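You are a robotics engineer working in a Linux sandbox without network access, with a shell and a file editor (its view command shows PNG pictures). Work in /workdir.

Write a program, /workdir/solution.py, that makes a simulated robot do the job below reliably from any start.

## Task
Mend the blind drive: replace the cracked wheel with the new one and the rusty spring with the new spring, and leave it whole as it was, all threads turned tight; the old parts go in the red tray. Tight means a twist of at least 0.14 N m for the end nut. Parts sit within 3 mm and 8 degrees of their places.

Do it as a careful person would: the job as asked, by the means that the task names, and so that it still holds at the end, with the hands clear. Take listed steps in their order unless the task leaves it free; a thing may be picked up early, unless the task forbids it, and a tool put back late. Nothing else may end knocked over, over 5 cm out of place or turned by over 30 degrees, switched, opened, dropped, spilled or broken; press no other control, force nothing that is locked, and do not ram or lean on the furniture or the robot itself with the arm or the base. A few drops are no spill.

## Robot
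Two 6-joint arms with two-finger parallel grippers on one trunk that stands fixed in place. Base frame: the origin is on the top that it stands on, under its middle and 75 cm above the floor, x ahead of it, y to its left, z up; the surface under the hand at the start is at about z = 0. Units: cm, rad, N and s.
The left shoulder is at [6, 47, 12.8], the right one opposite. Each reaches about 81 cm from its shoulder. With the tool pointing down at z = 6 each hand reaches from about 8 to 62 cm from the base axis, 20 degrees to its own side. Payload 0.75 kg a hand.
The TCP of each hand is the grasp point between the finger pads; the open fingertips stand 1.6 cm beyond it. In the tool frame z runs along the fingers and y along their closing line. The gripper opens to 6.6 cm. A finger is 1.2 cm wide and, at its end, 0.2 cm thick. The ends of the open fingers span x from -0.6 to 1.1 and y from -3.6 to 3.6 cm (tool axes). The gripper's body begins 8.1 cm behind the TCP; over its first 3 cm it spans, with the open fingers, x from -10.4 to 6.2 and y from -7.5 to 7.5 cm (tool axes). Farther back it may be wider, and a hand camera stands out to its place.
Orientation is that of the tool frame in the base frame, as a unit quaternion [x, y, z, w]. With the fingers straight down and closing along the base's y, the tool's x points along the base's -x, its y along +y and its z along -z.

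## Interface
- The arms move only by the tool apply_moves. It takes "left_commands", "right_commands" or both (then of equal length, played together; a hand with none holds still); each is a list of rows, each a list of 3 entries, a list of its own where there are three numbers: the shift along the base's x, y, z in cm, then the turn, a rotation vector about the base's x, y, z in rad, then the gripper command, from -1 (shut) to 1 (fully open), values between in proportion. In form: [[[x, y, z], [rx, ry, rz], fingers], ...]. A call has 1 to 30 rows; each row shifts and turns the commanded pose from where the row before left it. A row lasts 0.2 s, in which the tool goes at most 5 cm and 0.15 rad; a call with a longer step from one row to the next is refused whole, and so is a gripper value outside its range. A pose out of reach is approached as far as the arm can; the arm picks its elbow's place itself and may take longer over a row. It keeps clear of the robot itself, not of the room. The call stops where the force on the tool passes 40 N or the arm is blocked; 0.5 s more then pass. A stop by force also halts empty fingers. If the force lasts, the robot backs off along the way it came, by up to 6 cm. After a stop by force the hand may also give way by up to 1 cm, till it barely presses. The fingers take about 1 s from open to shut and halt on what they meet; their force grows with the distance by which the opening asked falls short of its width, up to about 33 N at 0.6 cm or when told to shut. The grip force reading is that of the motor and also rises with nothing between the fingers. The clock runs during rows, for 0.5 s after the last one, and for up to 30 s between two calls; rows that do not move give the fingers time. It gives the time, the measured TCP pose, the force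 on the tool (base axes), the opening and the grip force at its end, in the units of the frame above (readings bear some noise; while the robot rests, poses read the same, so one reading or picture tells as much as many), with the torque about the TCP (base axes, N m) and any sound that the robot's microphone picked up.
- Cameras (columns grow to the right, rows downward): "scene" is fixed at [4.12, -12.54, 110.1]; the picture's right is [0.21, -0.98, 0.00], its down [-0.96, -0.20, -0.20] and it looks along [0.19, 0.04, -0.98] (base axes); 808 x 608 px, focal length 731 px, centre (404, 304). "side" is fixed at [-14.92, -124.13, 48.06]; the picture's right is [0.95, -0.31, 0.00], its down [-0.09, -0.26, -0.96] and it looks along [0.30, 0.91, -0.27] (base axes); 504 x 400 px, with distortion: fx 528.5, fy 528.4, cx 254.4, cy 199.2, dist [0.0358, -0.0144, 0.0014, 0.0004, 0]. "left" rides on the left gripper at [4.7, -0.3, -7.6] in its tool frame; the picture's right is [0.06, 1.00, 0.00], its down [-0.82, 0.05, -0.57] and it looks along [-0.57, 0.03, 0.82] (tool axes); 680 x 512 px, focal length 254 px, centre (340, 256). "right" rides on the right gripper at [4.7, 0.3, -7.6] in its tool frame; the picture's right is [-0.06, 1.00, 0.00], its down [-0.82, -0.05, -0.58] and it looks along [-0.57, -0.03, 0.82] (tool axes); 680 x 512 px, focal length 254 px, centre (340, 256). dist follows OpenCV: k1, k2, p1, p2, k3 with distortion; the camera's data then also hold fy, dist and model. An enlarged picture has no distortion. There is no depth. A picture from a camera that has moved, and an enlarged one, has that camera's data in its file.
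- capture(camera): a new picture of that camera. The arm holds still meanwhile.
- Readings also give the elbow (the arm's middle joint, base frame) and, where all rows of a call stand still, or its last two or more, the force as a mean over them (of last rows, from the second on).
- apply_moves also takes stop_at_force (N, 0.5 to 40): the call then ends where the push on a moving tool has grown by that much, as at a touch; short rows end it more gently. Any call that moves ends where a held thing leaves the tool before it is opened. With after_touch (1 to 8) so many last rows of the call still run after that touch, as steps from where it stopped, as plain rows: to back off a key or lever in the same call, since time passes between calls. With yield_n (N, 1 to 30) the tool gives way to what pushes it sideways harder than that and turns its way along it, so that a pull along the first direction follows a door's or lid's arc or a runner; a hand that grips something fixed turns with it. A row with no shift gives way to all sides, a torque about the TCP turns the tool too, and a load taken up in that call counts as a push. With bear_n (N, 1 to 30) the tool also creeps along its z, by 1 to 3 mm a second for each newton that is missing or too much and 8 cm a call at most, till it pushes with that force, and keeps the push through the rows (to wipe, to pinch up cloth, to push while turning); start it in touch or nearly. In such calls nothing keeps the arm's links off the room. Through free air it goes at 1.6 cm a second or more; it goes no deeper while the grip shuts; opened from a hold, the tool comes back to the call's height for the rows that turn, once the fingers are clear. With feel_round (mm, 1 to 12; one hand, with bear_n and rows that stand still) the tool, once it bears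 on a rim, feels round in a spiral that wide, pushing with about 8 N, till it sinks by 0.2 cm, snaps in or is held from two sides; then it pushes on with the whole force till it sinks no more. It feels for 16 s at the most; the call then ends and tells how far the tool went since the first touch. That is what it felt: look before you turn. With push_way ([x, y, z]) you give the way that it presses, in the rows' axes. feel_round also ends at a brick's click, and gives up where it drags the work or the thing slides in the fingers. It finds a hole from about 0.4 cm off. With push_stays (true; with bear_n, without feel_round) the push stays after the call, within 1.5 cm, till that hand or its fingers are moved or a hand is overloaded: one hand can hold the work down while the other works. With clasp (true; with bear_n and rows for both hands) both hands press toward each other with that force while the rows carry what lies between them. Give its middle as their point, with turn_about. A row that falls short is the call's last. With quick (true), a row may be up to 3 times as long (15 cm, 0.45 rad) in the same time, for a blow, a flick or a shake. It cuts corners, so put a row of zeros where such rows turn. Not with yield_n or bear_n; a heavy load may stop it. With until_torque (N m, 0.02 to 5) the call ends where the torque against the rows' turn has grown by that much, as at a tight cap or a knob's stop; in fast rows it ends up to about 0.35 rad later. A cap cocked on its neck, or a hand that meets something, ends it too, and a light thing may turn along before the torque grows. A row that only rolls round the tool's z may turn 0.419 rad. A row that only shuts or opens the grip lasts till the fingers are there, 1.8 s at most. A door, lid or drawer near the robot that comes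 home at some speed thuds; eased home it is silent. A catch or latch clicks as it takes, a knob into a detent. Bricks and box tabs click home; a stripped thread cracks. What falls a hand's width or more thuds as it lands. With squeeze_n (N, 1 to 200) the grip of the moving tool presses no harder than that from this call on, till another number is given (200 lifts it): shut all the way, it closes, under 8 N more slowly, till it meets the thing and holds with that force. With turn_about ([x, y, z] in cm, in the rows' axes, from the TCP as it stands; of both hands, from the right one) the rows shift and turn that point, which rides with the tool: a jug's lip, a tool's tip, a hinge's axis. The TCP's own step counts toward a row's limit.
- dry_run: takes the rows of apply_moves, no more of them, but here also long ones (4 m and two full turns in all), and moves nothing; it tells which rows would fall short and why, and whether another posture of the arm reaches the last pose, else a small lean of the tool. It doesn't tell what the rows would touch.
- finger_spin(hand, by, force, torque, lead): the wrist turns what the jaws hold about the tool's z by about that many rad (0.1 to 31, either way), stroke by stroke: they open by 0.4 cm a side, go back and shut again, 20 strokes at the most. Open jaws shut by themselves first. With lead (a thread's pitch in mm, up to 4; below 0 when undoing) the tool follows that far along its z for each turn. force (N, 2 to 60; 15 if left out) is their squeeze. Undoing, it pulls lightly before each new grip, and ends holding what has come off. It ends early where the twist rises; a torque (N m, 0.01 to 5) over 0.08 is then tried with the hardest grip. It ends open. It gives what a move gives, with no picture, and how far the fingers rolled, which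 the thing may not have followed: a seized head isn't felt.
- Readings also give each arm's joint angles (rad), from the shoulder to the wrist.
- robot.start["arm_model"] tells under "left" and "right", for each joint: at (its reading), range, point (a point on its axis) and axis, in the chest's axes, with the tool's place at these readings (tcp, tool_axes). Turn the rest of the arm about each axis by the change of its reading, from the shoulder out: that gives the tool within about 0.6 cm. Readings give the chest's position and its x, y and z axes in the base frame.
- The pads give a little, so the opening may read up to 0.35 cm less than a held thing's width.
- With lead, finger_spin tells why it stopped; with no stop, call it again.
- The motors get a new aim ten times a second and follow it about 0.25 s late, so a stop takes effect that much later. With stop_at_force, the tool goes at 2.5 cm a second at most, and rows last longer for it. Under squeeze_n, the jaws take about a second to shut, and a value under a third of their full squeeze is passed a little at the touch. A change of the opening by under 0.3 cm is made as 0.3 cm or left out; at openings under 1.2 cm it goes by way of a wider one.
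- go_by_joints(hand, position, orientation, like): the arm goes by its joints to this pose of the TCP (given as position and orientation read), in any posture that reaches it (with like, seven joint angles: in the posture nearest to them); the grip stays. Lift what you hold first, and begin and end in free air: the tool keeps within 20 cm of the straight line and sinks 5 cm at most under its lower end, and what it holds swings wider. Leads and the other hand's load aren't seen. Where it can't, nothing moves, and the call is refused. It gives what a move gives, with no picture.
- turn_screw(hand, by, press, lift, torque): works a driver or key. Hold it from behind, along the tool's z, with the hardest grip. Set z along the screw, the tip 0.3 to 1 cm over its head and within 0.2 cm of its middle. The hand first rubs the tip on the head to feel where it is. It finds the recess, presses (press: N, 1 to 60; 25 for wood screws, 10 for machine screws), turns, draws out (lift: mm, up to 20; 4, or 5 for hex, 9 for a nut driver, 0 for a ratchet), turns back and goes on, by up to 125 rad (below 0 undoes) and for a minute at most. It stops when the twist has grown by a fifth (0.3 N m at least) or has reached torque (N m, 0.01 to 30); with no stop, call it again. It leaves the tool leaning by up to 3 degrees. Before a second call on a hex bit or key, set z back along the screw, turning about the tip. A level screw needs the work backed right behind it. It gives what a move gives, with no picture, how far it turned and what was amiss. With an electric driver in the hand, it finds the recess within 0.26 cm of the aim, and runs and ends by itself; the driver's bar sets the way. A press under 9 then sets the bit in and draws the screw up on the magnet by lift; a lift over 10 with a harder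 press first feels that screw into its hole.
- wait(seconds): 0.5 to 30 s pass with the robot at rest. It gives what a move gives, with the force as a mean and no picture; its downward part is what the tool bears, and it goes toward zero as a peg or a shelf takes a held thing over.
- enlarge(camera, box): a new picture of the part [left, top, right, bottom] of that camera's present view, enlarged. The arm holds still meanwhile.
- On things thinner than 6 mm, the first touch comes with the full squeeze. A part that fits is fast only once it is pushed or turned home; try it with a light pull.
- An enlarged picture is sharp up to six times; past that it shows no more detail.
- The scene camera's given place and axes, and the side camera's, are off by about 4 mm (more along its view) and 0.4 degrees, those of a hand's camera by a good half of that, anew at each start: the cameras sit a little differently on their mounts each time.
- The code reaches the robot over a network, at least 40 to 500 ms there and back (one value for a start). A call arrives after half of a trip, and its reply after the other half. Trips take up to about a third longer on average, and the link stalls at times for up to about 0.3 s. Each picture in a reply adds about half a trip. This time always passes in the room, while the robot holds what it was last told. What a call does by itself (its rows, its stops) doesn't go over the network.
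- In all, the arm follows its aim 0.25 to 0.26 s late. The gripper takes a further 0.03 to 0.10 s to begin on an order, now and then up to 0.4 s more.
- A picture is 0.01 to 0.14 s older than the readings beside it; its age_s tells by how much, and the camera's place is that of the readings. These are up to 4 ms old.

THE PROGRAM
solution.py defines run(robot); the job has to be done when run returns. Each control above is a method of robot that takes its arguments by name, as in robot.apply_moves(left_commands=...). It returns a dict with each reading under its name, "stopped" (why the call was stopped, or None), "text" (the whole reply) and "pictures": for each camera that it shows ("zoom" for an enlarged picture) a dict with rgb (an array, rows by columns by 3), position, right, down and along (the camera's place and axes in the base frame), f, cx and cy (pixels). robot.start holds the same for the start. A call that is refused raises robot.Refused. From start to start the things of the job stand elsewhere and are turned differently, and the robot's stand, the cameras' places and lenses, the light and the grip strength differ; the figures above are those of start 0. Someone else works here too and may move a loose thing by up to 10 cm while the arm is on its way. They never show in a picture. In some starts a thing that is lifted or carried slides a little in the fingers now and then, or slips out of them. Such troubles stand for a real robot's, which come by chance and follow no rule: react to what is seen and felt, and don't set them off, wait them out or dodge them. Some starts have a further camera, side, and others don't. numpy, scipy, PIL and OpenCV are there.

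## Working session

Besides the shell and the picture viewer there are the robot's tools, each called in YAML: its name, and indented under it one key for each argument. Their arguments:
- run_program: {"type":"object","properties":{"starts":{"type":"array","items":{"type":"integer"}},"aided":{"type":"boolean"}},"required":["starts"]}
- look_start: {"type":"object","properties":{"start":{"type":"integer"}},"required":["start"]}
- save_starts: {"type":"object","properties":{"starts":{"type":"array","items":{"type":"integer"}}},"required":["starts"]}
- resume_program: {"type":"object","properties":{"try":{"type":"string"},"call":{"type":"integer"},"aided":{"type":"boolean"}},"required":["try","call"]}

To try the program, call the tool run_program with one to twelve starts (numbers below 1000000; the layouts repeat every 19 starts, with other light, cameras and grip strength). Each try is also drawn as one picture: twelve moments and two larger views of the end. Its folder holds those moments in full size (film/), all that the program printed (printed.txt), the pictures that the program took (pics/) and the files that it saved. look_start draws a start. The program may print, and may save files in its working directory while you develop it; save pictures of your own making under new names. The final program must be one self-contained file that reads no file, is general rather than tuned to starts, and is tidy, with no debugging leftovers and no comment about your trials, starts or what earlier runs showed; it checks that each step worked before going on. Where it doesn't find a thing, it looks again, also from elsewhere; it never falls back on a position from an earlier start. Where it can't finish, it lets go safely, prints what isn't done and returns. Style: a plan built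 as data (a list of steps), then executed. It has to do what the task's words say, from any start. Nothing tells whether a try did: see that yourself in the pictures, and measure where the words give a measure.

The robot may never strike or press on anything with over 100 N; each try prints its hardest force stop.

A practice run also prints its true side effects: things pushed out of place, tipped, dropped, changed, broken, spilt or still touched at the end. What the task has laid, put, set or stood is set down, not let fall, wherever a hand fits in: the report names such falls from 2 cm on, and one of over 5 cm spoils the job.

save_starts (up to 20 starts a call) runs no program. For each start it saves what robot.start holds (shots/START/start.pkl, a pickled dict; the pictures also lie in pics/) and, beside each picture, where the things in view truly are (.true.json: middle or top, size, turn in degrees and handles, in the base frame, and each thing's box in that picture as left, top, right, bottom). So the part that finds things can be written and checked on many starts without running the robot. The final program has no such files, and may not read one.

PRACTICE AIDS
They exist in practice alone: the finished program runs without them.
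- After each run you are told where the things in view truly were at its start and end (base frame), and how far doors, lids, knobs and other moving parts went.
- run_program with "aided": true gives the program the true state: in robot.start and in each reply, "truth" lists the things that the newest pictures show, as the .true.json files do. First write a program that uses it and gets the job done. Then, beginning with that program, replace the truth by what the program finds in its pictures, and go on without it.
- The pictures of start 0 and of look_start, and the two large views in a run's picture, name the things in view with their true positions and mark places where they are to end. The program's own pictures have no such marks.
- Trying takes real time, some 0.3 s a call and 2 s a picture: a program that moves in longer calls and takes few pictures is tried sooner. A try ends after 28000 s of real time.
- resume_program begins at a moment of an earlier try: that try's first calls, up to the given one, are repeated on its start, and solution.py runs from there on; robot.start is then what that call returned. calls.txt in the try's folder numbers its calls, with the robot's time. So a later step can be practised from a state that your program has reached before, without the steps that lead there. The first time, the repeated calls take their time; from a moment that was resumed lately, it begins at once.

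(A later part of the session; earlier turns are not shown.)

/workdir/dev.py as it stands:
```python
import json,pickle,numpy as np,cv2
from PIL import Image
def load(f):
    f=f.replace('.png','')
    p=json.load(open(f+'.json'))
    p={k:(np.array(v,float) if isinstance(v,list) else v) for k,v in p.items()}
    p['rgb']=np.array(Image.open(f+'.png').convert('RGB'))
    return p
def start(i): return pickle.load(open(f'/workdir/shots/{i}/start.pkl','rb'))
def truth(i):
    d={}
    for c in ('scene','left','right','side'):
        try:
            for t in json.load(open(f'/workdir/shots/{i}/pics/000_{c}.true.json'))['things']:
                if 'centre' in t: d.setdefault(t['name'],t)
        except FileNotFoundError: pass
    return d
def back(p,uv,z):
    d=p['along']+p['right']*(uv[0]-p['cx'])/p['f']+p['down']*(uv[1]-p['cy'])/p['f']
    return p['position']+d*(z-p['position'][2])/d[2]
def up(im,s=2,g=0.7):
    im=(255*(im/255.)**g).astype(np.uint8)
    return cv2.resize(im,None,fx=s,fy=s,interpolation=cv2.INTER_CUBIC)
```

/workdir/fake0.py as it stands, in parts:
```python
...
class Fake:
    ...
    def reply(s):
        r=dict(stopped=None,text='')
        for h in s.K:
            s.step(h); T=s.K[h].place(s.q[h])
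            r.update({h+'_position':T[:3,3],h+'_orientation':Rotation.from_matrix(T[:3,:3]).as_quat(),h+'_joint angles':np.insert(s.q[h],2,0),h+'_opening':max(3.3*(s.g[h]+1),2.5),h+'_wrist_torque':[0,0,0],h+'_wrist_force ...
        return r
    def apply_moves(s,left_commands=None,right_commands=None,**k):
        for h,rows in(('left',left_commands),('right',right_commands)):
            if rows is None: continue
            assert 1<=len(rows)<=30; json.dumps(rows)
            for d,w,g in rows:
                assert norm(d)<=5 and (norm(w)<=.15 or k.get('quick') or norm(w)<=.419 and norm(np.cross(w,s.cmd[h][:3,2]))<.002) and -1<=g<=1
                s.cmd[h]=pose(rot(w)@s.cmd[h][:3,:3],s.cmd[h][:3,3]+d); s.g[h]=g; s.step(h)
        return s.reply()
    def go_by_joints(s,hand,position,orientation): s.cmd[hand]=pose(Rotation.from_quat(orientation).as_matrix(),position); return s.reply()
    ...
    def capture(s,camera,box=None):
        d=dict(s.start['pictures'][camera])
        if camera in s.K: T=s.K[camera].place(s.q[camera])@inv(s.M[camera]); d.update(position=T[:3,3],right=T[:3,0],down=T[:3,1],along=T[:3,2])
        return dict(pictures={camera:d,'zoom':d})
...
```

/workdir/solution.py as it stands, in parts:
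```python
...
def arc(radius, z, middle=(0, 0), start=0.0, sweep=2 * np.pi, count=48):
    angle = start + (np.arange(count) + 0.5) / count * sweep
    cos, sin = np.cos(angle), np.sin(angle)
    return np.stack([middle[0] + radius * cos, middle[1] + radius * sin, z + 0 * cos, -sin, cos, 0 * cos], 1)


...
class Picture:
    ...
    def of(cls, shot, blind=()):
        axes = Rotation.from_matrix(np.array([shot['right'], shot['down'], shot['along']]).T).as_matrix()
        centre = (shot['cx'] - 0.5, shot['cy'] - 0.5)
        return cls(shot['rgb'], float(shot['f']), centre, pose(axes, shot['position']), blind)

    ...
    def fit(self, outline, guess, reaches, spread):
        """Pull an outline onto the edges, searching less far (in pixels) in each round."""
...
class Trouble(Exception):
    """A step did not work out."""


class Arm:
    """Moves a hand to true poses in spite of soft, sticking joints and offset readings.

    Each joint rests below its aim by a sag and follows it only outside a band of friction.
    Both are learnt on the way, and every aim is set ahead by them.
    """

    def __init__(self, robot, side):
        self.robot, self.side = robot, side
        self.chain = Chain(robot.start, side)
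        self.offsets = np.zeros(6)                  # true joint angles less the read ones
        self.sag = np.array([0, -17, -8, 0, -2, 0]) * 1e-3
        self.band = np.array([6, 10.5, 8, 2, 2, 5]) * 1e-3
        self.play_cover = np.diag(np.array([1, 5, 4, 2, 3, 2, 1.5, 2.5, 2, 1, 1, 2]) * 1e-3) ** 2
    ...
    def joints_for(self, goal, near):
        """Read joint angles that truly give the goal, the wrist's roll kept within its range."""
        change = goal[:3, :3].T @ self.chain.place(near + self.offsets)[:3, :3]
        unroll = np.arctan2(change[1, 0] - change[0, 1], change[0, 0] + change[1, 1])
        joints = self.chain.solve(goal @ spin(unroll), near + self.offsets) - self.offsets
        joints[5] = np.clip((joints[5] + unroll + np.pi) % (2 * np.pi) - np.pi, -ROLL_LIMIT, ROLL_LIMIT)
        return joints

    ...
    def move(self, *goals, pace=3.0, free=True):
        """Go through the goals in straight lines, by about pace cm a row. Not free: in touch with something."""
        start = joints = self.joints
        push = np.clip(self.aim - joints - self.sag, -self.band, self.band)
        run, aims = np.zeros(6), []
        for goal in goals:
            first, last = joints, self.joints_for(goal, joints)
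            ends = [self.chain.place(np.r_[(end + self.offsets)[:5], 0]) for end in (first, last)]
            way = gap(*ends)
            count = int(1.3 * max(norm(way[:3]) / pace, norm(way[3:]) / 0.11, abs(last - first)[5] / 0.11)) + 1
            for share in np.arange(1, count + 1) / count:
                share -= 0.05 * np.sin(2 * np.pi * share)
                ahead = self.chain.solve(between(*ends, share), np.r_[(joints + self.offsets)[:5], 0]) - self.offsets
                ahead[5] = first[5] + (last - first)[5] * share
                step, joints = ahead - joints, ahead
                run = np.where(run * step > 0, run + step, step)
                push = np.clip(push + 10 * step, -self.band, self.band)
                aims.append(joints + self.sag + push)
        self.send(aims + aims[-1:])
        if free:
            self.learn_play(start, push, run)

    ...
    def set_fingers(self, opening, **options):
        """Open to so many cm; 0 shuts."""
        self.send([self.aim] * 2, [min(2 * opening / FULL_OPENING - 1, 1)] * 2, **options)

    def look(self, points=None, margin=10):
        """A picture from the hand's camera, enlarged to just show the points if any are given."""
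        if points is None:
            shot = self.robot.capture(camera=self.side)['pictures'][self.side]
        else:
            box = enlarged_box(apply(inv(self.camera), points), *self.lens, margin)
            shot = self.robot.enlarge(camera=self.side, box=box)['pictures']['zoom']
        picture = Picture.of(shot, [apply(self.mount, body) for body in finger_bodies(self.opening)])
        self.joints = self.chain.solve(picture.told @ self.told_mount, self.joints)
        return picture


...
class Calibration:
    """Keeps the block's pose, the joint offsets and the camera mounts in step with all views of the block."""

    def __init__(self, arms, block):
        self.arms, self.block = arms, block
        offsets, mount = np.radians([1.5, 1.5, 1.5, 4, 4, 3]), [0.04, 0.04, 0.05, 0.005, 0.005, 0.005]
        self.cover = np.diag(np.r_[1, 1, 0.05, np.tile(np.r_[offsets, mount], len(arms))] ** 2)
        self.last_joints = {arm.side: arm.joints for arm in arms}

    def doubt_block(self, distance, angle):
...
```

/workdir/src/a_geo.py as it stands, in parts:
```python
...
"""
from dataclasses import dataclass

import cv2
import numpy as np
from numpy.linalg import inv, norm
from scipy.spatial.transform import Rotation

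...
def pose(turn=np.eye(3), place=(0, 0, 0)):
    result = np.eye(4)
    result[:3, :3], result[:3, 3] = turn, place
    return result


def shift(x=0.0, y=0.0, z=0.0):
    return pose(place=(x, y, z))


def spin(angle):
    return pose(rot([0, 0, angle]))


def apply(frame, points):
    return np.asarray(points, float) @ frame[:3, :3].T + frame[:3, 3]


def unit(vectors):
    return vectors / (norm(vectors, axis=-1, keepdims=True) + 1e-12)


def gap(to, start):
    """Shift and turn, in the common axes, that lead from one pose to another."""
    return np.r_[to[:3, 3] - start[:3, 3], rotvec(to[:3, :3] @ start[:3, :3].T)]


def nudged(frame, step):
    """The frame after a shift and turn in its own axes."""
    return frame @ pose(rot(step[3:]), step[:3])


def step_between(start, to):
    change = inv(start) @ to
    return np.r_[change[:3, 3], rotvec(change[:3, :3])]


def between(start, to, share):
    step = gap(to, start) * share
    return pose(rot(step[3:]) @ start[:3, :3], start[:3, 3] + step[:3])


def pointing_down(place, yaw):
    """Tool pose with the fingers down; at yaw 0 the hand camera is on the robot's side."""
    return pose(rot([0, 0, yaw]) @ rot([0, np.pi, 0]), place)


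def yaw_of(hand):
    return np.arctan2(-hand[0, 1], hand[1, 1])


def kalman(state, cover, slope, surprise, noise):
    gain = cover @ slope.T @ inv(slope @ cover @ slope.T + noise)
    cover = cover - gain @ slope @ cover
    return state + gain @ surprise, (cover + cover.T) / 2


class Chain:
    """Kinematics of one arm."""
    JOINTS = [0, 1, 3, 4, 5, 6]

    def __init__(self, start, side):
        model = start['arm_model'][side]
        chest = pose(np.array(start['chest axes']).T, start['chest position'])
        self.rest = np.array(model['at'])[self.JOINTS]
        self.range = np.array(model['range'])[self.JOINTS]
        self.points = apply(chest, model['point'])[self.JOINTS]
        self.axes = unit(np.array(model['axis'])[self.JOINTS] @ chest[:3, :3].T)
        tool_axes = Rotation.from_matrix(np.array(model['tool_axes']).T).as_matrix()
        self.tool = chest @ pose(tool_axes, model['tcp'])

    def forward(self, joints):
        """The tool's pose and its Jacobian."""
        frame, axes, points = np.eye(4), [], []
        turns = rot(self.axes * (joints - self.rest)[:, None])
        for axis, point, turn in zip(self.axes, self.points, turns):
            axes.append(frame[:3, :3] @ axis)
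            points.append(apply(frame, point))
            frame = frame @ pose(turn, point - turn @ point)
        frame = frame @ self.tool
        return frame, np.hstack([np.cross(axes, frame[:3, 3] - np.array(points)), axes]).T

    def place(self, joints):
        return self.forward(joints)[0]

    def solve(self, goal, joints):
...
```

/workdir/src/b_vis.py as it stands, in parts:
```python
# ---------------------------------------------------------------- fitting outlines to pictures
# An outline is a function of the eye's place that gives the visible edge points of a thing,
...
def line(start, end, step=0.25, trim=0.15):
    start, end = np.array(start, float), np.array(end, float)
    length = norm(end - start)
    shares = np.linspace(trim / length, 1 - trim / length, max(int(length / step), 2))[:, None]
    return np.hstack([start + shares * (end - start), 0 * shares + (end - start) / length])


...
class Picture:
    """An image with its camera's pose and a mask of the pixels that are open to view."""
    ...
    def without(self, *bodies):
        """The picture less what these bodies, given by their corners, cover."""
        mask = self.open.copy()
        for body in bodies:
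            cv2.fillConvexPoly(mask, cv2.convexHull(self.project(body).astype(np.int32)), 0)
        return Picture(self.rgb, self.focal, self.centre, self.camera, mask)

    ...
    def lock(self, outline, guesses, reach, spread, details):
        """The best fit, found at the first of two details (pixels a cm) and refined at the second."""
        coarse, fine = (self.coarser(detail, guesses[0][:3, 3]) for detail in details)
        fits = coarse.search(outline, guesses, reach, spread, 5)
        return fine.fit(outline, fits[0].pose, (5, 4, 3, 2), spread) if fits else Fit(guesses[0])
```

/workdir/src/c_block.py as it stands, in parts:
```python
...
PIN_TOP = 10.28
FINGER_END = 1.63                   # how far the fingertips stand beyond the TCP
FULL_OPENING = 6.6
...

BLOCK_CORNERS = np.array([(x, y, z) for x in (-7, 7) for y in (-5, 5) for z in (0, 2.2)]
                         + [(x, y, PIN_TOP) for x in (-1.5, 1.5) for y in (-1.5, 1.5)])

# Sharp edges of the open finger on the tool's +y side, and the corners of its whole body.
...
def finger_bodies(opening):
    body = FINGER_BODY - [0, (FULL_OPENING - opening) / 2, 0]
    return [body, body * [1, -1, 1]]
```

View /workdir/tmp/a.png

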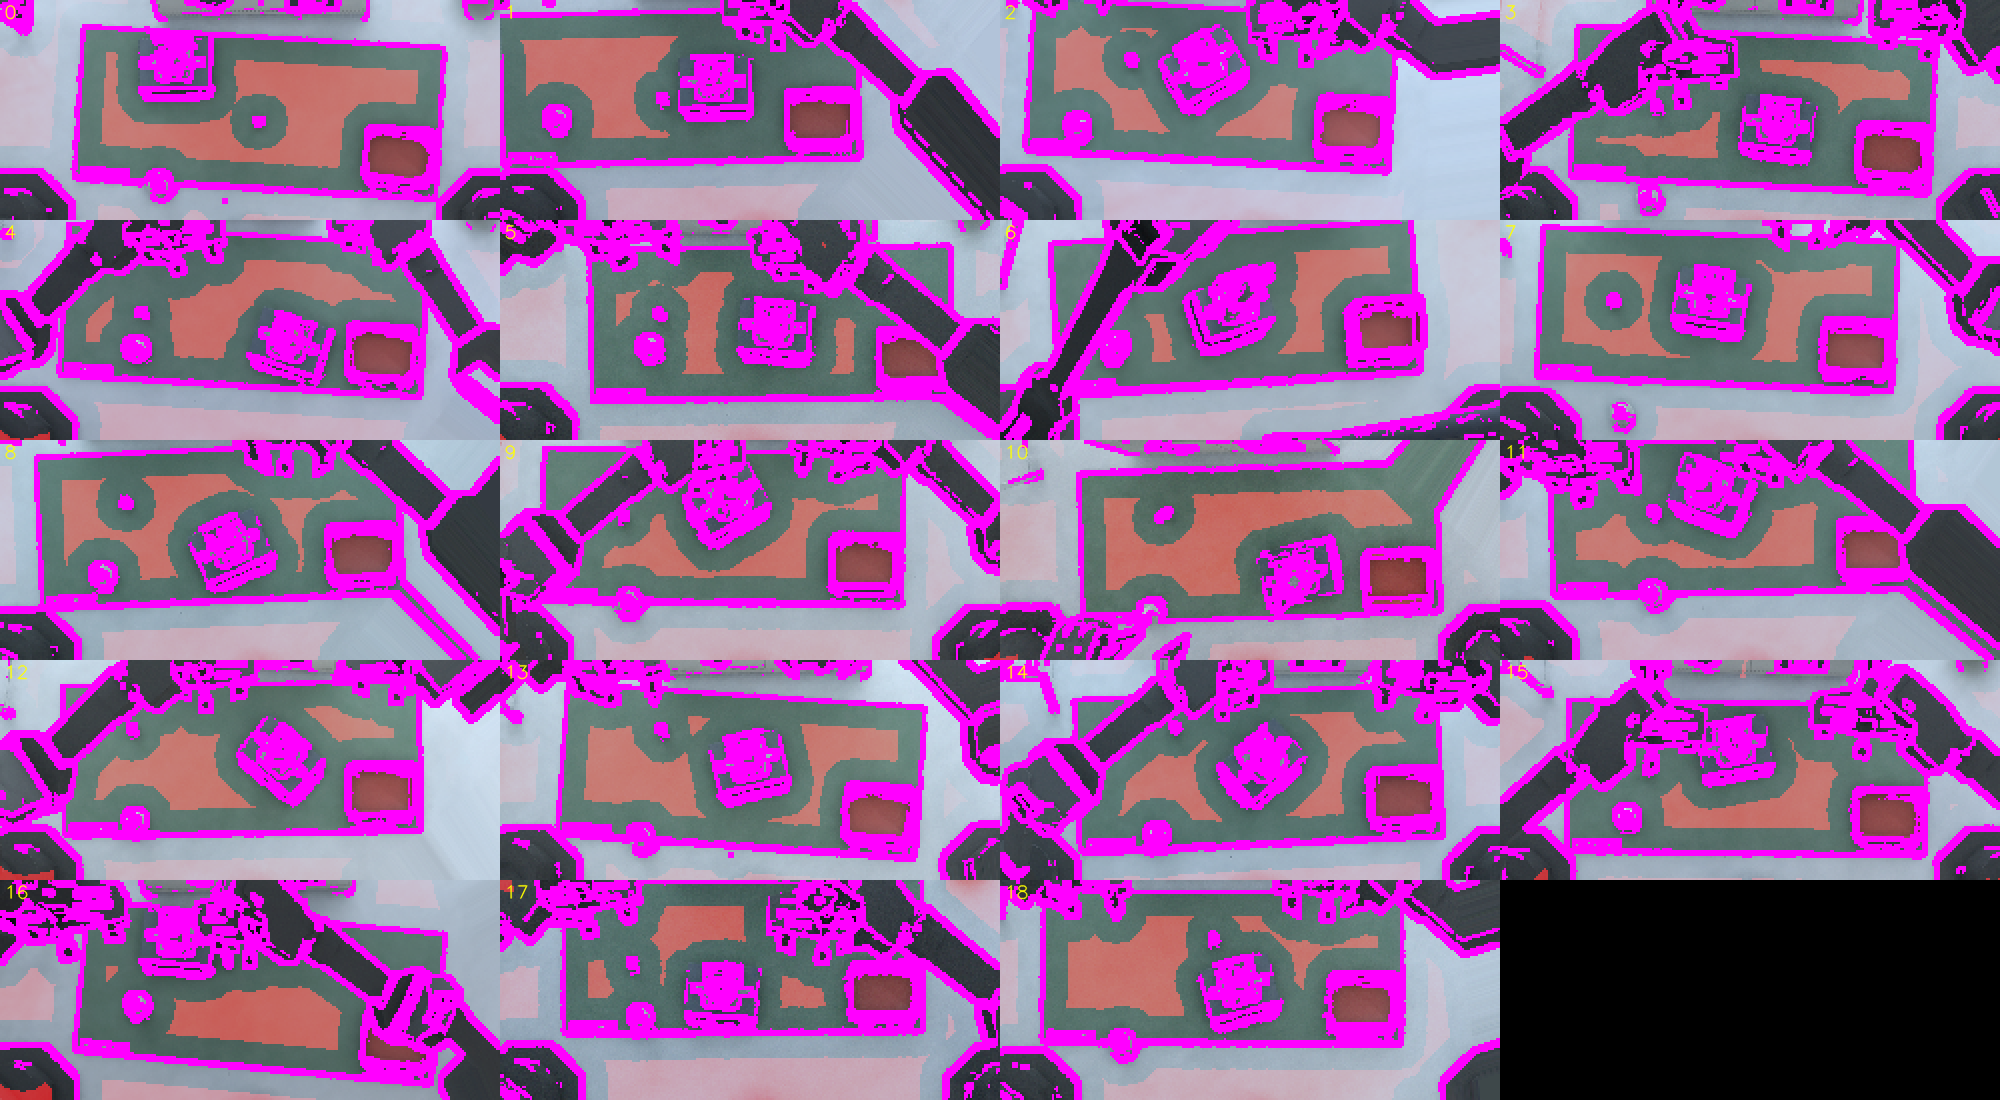

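```bash
cd /workdir && python3 - <<'EOF'
s=open('src/a_geo.py').read()
i=s.index('def yaw_of'); j=s.index('def kalman')
s=s[:i]+'''def tilt_of(frame):
    return np.arccos(np.clip(frame[2, 2], -1, 1))


def upright(frame):
    """The frame stood straight, with its place and its turn about the vertical kept."""
    return shift(*frame[:3, 3]) @ spin(np.arctan2(frame[1, 0] - frame[0, 1], frame[0, 0] + frame[1, 1]))


def corners(low, high):
    return np.array(list(product(*zip(low, high))), float)


def grid(xs, ys):
    return np.stack(np.meshgrid(xs, ys, [0.0], indexing='ij'), -1)[:, :, 0]


'''+s[j:]
s=s.replace("from dataclasses import dataclass\n","from dataclasses import dataclass\nfrom itertools import product\n")
s=s.replace("from scipy.spatial.transform import Rotation","from scipy.spatial import cKDTree\nfrom scipy.spatial.transform import Rotation")
s=s.replace('''    """Kinematics of one arm."""''','''    """Kinematics of one arm. On either side, a growing last angle turns a lowered hand anticlockwise."""''')
i=s.index("        self.rest = np.array"); j=s.index("    def forward")
s=s[:i]+'''        tool_axes = Rotation.from_matrix(np.array(model['tool_axes']).T).as_matrix()
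        self.tool = chest @ pose(tool_axes, model['tcp'])
        self.points = apply(chest, model['point'])[self.JOINTS]
        axes = unit(np.array(model['axis'])[self.JOINTS] @ chest[:3, :3].T)
        self.signs = np.r_[np.ones(5), -np.sign(axes[5] @ self.tool[:3, 2])]
        self.axes, self.rest = axes * self.signs[:, None], self.joints_of(model['at'])

    def joints_of(self, readings):
        return np.array(readings)[self.JOINTS] * self.signs

'''+s[j:]
open('src/a_geo.py','w').write(s)

s=open('src/c_block.py').read()
s=s.replace('''BLOCK_CORNERS = np.array([(x, y, z) for x in (-7, 7) for y in (-5, 5) for z in (0, 2.2)]
                         + [(x, y, PIN_TOP) for x in (-1.5, 1.5) for y in (-1.5, 1.5)])
''','''BLOCK_BODIES = [corners((-7, -5, 0), (7, 5, 2.5)), corners((-3.6, -3, 2), (3.6, 4.4, 4.5)),
                corners((-1.8, -1.8, 4), (1.8, 1.8, PIN_TOP))]
BLOCK_POINTS = np.vstack([grid(np.linspace(-7, 7, 11), np.linspace(-5, 5, 8)).reshape(-1, 3) + [0, 0, 2.4],
                          line((-3.6, 4.3, 4.5), (3.6, 4.3, 4.5), 1)[:, :3], arc(2.85, 4, count=12)[:, :3],
                          *[arc(1.5, z, count=8)[:, :3] for z in (6, 8, PIN_TOP)]])
TRAY_HALF, TRAY_FLOOR, TRAY_RIM = np.array([6.5, 5.0]), 0.4, 2.2
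TRAY_POINTS = np.array([point for point in grid(*np.linspace(0.3 - TRAY_HALF, TRAY_HALF - 0.3, 11).T).reshape(-1, 3)
                        if (abs(point[:2]) > TRAY_HALF - 0.4).any()]) + [0, 0, TRAY_RIM]
TRUNK_POINTS = np.vstack([arc(5.5 if z < 12 else 2.5, z, count=16)[:, :3] for z in range(2, 40, 2)])
''')
s+='''

def gripper_boxes(opening):
    """Boxes, by their opposite corners in the tool's frame, that hold the fingers and the gripper's body."""
    slices = [(-0.7, 1.3, 1.0, 0.3, FINGER_END), (-0.9, 1.8, 2.0, -1.5, 0.3), (-1.3, 2.5, 4.0, -8.1, -1.5)]
    return [((back, -opening / 2 - side, root), (front, opening / 2 + side, end))
            for back, front, side, root, end in slices] + [((-10.4, -7.5, -20), (6.2, 7.5, -8.1))]
'''
open('src/c_block.py','w').write(s)
EOF
cat > src/e_arm.py <<'EOF'
# ---------------------------------------------------------------- one arm

CRUISE = 16.5                       # height of the TCP at which any held part clears the pin
ROLL_LIMIT = 2.95


class Trouble(Exception):
    """A step did not work out."""


class Arm:
    """Moves a hand to true poses in spite of soft, sticking joints and offset readings.

    Each joint rests below its aim by a sag and follows it only outside a band of friction.
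    Both are learnt on the way, and every aim is set ahead by them.
    """

    def __init__(self, robot, side):
        self.robot, self.side = robot, side
        self.chain = Chain(robot.start, side)
        self.shoulder = self.chain.points[1]
        self.offsets = np.zeros(6)                  # true joint angles less the read ones
        self.sag = np.array([0, -17, -8, 0, -2, 0]) * 1e-3
        self.band = np.array([6, 10.5, 8, 2, 2, 5]) * 1e-3
        self.play_cover = np.diag(np.array([1, 5, 4, 2, 3, 2, 1.5, 2.5, 2, 1, 1, 2]) * 1e-3) ** 2
        self.aim = None                             # commanded joint angles, while they are known
        self.asked = FULL_OPENING                   # commanded opening
        self.load = None                            # the part in the fingers
        self.note(robot.start)
        picture = Picture.of(robot.start['pictures'][side])
        self.lens = picture.focal, picture.centre + 0.5, picture.size
        self.told_mount = inv(picture.camera) @ self.hand
        fingers = picture.lock(finger_outline, [self.hand @ shift(z=z) for z in (-0.4, 0, 0.4)], 0.8,
                               (0.5, 0.5, 0.5, 0.004, 0.004, 0.004), (30, 30))
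        self.mount = inv(picture.camera) @ (fingers.pose if fingers.support > 0.6 else self.hand)

    def note(self, reply):
        reading = {key[len(self.side) + 1:]: value for key, value in reply.items() if key.startswith(self.side + '_')}
        read = pose(Rotation.from_quat(reading['orientation']).as_matrix(), reading['position'])
        self.joints = self.chain.solve(read, self.chain.joints_of(reading['joint angles']))
        self.opening, self.elbow = reading['opening'], np.array(reading['elbow'])
        self.twist = read[:3, 2] @ reading['wrist_torque']
        return reply

    @property
    def hand(self):
        return self.chain.place(self.joints + self.offsets)

    @property
    def camera(self):
        return self.hand @ inv(self.mount)

    def bodies(self):
        """Corners of boxes round the arm's links and its gripper."""
        cube = corners((-4, -4, -4), (4, 4, 4))
        pivots = [self.shoulder, self.elbow, apply(self.hand, (0, 0, -20))]
        links = [np.vstack([start + cube, end + cube]) for start, end in zip(pivots, pivots[1:])]
        return links + [apply(self.hand, corners(*box)) for box in gripper_boxes(self.opening)]

    def spare(self, places):
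        """How much farther out than these places the lowered hand would reach."""
        away = places - self.shoulder
        return np.sqrt(58.8 ** 2 - (away[..., 2] + 20) ** 2) - norm(away[..., :2], axis=-1)

    def within_reach(self, place, margin=0.0):
        return place + min(self.spare(place) - margin, 0) * unit((place - self.shoulder) * [1, 1, 0])

    def facing(self, place, roll=0.0):
        """The lowered hand at a place, with its wrist rolled this far."""
        away = place - self.shoulder
        return pointing_down(place, np.arctan2(away[1], away[0]) + roll)

    def joints_for(self, goal, near):
        """Read joint angles that truly give the goal, the wrist's roll kept within its range."""
        change = goal[:3, :3].T @ self.chain.place(near + self.offsets)[:3, :3]
        unroll = np.arctan2(change[1, 0] - change[0, 1], change[0, 0] + change[1, 1])
        joints = self.chain.solve(goal @ spin(unroll), near + self.offsets) - self.offsets
        joints[5] = np.clip((joints[5] + unroll + np.pi) % (2 * np.pi) - np.pi, -ROLL_LIMIT, ROLL_LIMIT)
        return joints

    def take_charge(self):
        """If the arm's aim is not known, give it an absolute one from which rows can be reckoned."""
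        if self.aim is None:
            goal = self.chain.place(self.joints + self.sag)
            self.note(self.robot.go_by_joints(hand=self.side, position=goal[:3, 3].tolist(),
                                              orientation=Rotation.from_matrix(goal[:3, :3]).as_quat().tolist()))
            self.aim = self.chain.solve(goal, self.joints)

    def play(self, steps, **options):
        """Play shifts and turns as rows. Gives the reason if they were stopped, and then the aim is not known."""
        aim, self.aim = self.aim, None
        grip = min(2 * self.asked / FULL_OPENING - 1, 1)
        rows = [[step[:3], step[3:], grip] for step in np.round(steps, 6).tolist()]
        for first in range(0, len(rows), 30):
            reply = self.note(self.robot.apply_moves(**{self.side + '_commands': rows[first:first + 30]}, **options))
            if reply['stopped']:
                return reply['stopped']
        self.aim = aim

    def steps_to(self, aims, turn_a_row=0.145):
        """Shifts and turns that take the aim through sets of joint angles."""
        frames = [self.chain.place(self.aim)]
        for aim in aims:
            way = self.chain.forward(aim)[1] @ (aim - self.aim)
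            count = int(max(norm(way[:3]) / 4.5, norm(way[3:]) / turn_a_row)) + 1
            frames += [self.chain.place(joints) for joints in np.linspace(self.aim, aim, count + 1)[1:]]
            self.aim = aim
        return [gap(to, start) for start, to in zip(frames, frames[1:])]

    def move(self, *goals, pace=3.0, free=True):
        """Go through the goals in straight lines, by about pace cm a row. Not free: in touch with something."""
        self.take_charge()
        start = joints = self.joints
        push = np.clip(self.aim - joints - self.sag, -self.band, self.band)
        run, aims = np.zeros(6), []
        for goal in goals:
            if self.spare(goal[:3, 3]) < -1.2:
                raise Trouble(f'the {self.side} arm does not reach so far')
            first, last = joints, self.joints_for(goal, joints)
            ends = [self.chain.place(np.r_[(end + self.offsets)[:5], 0]) for end in (first, last)]
            way = gap(*ends)
            count = int(1.3 * max(norm(way[:3]) / pace, norm(way[3:]) / 0.11, abs(last - first)[5] / 0.11)) + 1
            for share in np.arange(1, count + 1) / count:
                share -= 0.05 * np.sin(2 * np.pi * share)
                ahead = self.chain.solve(between(*ends, share), np.r_[(joints + self.offsets)[:5], 0]) - self.offsets
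                ahead[5] = first[5] + (last - first)[5] * share
                step, joints = ahead - joints, ahead
                run = np.where(run * step > 0, run + step, step)
                push = np.clip(push + 10 * step, -self.band, self.band)
                aims.append(joints + self.sag + push)
        stopped = self.play(self.steps_to(aims + aims[-1:]))
        if stopped or norm(self.hand[:3, 3] - goals[-1][:3, 3]) > 2:
            self.aim = None
            raise Trouble(f"the {self.side} arm was stopped: {stopped or 'it fell short'}")
        if free:
            self.learn_play(start, push, run)

    def learn_play(self, start, push, run):
        travel = norm((self.joints - start)[1:3])
        self.play_cover += np.diag(np.r_[np.array([0, 1, 1, 0, 0.3, 0]) * 0.015 * travel + 0.0007, [0.0003] * 6]) ** 2
        way, lag = np.sign(push), self.aim - self.joints
        surprise = lag - self.sag - way * self.band
        went = (abs(run) > 0.01) | ((self.joints - start) * way > 0.0015) | (surprise * way > 0)
        slid = went & (abs(push) >= self.band)
        if slid.any():
            spread = inv(self.chain.forward(self.joints)[1]) * [0.02, 0.02, 0.02, 0.003, 0.003, 0.003]
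            noise = (spread @ spread.T + 0.0007 ** 2 * np.eye(6))[slid][:, slid]
            play, self.play_cover = kalman(np.r_[self.sag, self.band], self.play_cover,
                                           np.hstack([np.eye(6), np.diag(way)])[slid], surprise[slid], noise)
            self.sag, self.band = play[:6], np.clip(play[6:], 0.0005, 0.03)
        self.sag = np.clip(self.sag, lag - self.band - 0.003, lag + self.band + 0.003)

    def travel(self, goal):
        """Go to a pose, by way of the cruising height unless it is near."""
        way = gap(goal, self.hand)
        far = norm(way[:2]) > 2 or norm(way[3:]) > 0.6
        low_ends = [end for end in (self.hand, goal) if far and end[2, 3] < CRUISE - 0.3]
        self.move(*[pose(end[:3, :3], self.within_reach(np.r_[end[:2, 3], CRUISE])) for end in low_ends], goal)

    def approach(self, goal, heights):
        """Come down on a pose in ever shorter stages, each of which corrects the last."""
        for height in heights:
            self.move(shift(z=height) @ goal, pace=0.8)

    def touch_down(self, goal, depth):
        """Go down from a pose, by so much at most, till the hand is held up. Tells whether it was."""
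        for below in np.arange(0, depth + 0.6, 0.3):
            self.move(shift(z=-below) @ goal, pace=0.5, free=False)
            if self.hand[2, 3] > goal[2, 3] - below + 0.33:
                return True
        return False

    def roll(self, angle, rise=0.0, turn_a_row=0.4, **options):
        """Roll the wrist while rising. Tells whether that was stopped."""
        self.take_charge()
        end = self.chain.solve(shift(z=rise) @ self.chain.place(self.aim), self.aim) + [0, 0, 0, 0, 0, angle]
        return bool(self.play(self.steps_to([end, end], turn_a_row), **options))

    def set_fingers(self, opening, **options):
        """Open to so many cm; 0 shuts."""
        self.asked = opening
        self.play(np.zeros((2, 6)), **options)

    def look(self, points=None):
        """A picture from the hand's camera, enlarged to just show the points if any are given."""
        if points is None:
            picture = Picture.of(self.robot.capture(camera=self.side)['pictures'][self.side])
        else:
            box = enlarged_box(apply(inv(self.camera), points), *self.lens)
            picture = Picture.of(self.robot.enlarge(camera=self.side, box=box)['pictures']['zoom'])
        self.joints = self.chain.solve(picture.camera @ self.told_mount, self.joints)
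        picture.camera = self.camera
        return picture.without(*[apply(self.hand, body) for body in finger_bodies(self.opening)])


def enlarged_box(points, focal, centre, size, margin=10):
    """The part of a camera's view that holds points given in its frame."""
    pixels = centre + focal * points[:, :2] / np.maximum(points[:, 2:], 1)
    low, high = np.clip(pixels.min(0) - margin, 0, size), np.clip(pixels.max(0) + margin, 0, size)
    half = np.maximum((high - low) / 2, size / 12)
    middle = np.clip((low + high) / 2, half, size - half)
    return [int(value) for value in np.r_[middle - half, middle + half]]


class Calibration:
    """Keeps the block's pose, the joint offsets and the camera mounts in step with all views of the block."""

    def __init__(self, arms):
        self.arms, self.block = arms, None
        offsets, mount = np.radians([1.5, 1.5, 1.5, 4, 4, 3]), [0.04, 0.04, 0.05, 0.005, 0.005, 0.005]
        self.cover = np.diag(np.r_[0, 0, 0, np.tile(np.r_[offsets, mount], len(arms))] ** 2)
        self.last_joints = {arm.side: arm.joints for arm in arms}

    def doubt_block(self, distance, angle):
        self.cover[:3, :3] += np.diag([distance, distance, angle]) ** 2

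    def update(self, arm, fit):
        first = 3 + 12 * self.arms.index(arm)
        own, seen = np.r_[0:3, first:first + 12], inv(arm.camera) @ fit.pose
        travel = norm((arm.joints - self.last_joints[arm.side])[:5])
        self.last_joints[arm.side] = arm.joints
        self.cover[own[3:9], own[3:9]] += (0.0005 + 0.008 * travel) ** 2

        def varied(change):
            block = shift(*change[:2]) @ self.block @ spin(change[2])
            return block, arm.offsets + change[3:9], nudged(arm.mount, change[9:])

        def miss(change):
            block, offsets, mount = varied(change)
            return step_between(mount @ inv(arm.chain.place(arm.joints + offsets)) @ block, seen)

        noise = 4 * inv(fit.weight) + np.diag([0.01, 0.01, 0.02, 0.001, 0.001, 0.001]) ** 2
        change = np.zeros(len(self.cover))
        for _ in range(3):
            left, slope = miss(change[own]), np.zeros((6, len(change)))
            slope[:, own] = np.array([left - miss(change[own] + 1e-4 * axis) for axis in np.eye(15)]).T / 1e-4
            change, cover = kalman(0 * change, self.cover, slope, left + slope @ change, noise)
        self.cover, self.block = cover, varied(change[own])[0]
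        for each, step in zip(self.arms, change[3:].reshape(-1, 12)):
            each.offsets, each.mount = each.offsets + step[:6], nudged(each.mount, step[6:])
EOF
cat > tmp/c4.py <<'EOF'
import sys; sys.path.insert(0,'/workdir')
from lib import *
class R: pass
for i in range(19):
    r=R(); r.start=start(i); o=[]
    for side in('left','right'):
        a=Arm(r,side); p=Picture.of(r.start['pictures'][side]); f=p.lock(finger_outline,[a.hand@shift(z=z) for z in(-.4,0,.4)],.8,(0.5, 0.5, 0.5, 0.004, 0.004, 0.004),(30,30))
        o+=['%.2f'%f.support,(step_between(a.told_mount,a.mount)*[10,10,10,57,57,57]).round(1),(a.joints_for(a.facing(a.hand[:3,3],1.),a.joints)[5]).round(2)]
    print(i,*o)
EOF
python3 tmp/c4.py
```

```text
0 0.96 [-4.5  2.5  3.3 -0.5 -0.5 -0.2] 1.0 0.99 [-0.8 -0.3  1.3  0.4 -0.1 -0. ] 1.0
1 0.99 [ 0.6 -1.3 -1.1 -0.  -0.  -0. ] 1.0 0.98 [-1.8 -0.3  2.5  0.1 -0.3  0.2] 1.0
2 0.98 [-0.6  4.1  0.4 -0.8  0.1 -0.3] 1.0 0.99 [ 0.3  1.1  0.   0.1  0.2 -0.2] 1.0
3 0.97 [ 0.5 -0.8 -0.6 -0.4 -0.1 -0.1] 1.0 0.97 [-0.8  0.7  1.1  0.1 -0.1  0.2] 1.0
4 0.98 [ 0.   2.   3.5 -0.4 -0.1 -0.1] 1.0 0.98 [ 2.   0.1 -1.5  0.3  0.3  0.1] 1.0
5 0.97 [ 4.1 -1.  -7.  -0.2  0.3 -0.2] 1.0 0.98 [ 3.2  1.1 -2.4  0.1  0.5  0.2] 1.0
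6 0.98 [-1.  -0.3  0.  -0.2 -0.  -0.2] 1.0 0.99 [-3.2  2.5  5.3  0.1 -0.2 -0.2] 1.0
7 0.98 [-0.1  2.  -5.  -0.6 -0.2 -0. ] 1.0 0.99 [ 1.9  1.7 -2.  -0.1  0.2  0.1] 1.0
8 0.99 [-2.9 -0.8  2.  -0.3 -0.3  0.2] 1.0 0.98 [ 0.9  1.1  1.3  0.   0.3 -0. ] 1.0
9 0.98 [ 0.6 -1.1 -1.8 -0.3  0.2 -0.1] 1.0 0.99 [ 0.6  0.4  2.1  0.4 -0.1 -0. ] 1.0
10 0.97 [-1.  -1.1 -0.7 -0.  -0.1  0.1] 1.0 0.98 [-0.5  1.   1.1  0.2 -0.2 -0.1] 1.0
11 0.94 [ 2.9  0.5 -1.3 -0.4  0.3 -0. ] 1.0 1.00 [-0.3  1.7  3.8 -0.   0.1  0.1] 1.0
12 0.98 [ 0.7  0.8 -2.  -0.3  0.2 -0.1] 1.0 0.97 [ 0.4  2.   1.2  0.2 -0.1 -0.1] 1.0
13 0.99 [-1.7  0.4 -0.8 -0.4 -0.2 -0.3] 1.0 0.99 [ 0.   0.4 -0.8  0.3  0.1 -0.1] 1.0
14 0.99 [-1.5 -2.3 -0.7 -0.1 -0.4  0.3] 1.0 0.99 [-2.2  0.4  0.   0.3 -0.4 -0.1] 1.0
15 0.98 [ 3.4 -0.8 -1.8 -0.4  0.5  0.2] 1.0 0.99 [-1.2 -0.3  1.4  0.5 -0.2  0.3] 1.0
16 1.00 [-0.2  0.8 -3.2 -0.4  0.  -0.4] 1.0 0.98 [ 0.8  1.1  0.2  0.4 -0.1 -0.2] 1.0
17 0.99 [-1.   0.6  0.7 -0.3 -0.  -0.1] 1.0 0.99 [ 0.2 -2.4  0.8  0.7  0.   0.4] 1.0
18 0.98 [ 0.2 -0.7 -1.3 -0.3  0.  -0. ] 1.0 0.98 [ 2.   0.4  0.8  0.4  0.3 -0.2] 1.0
```

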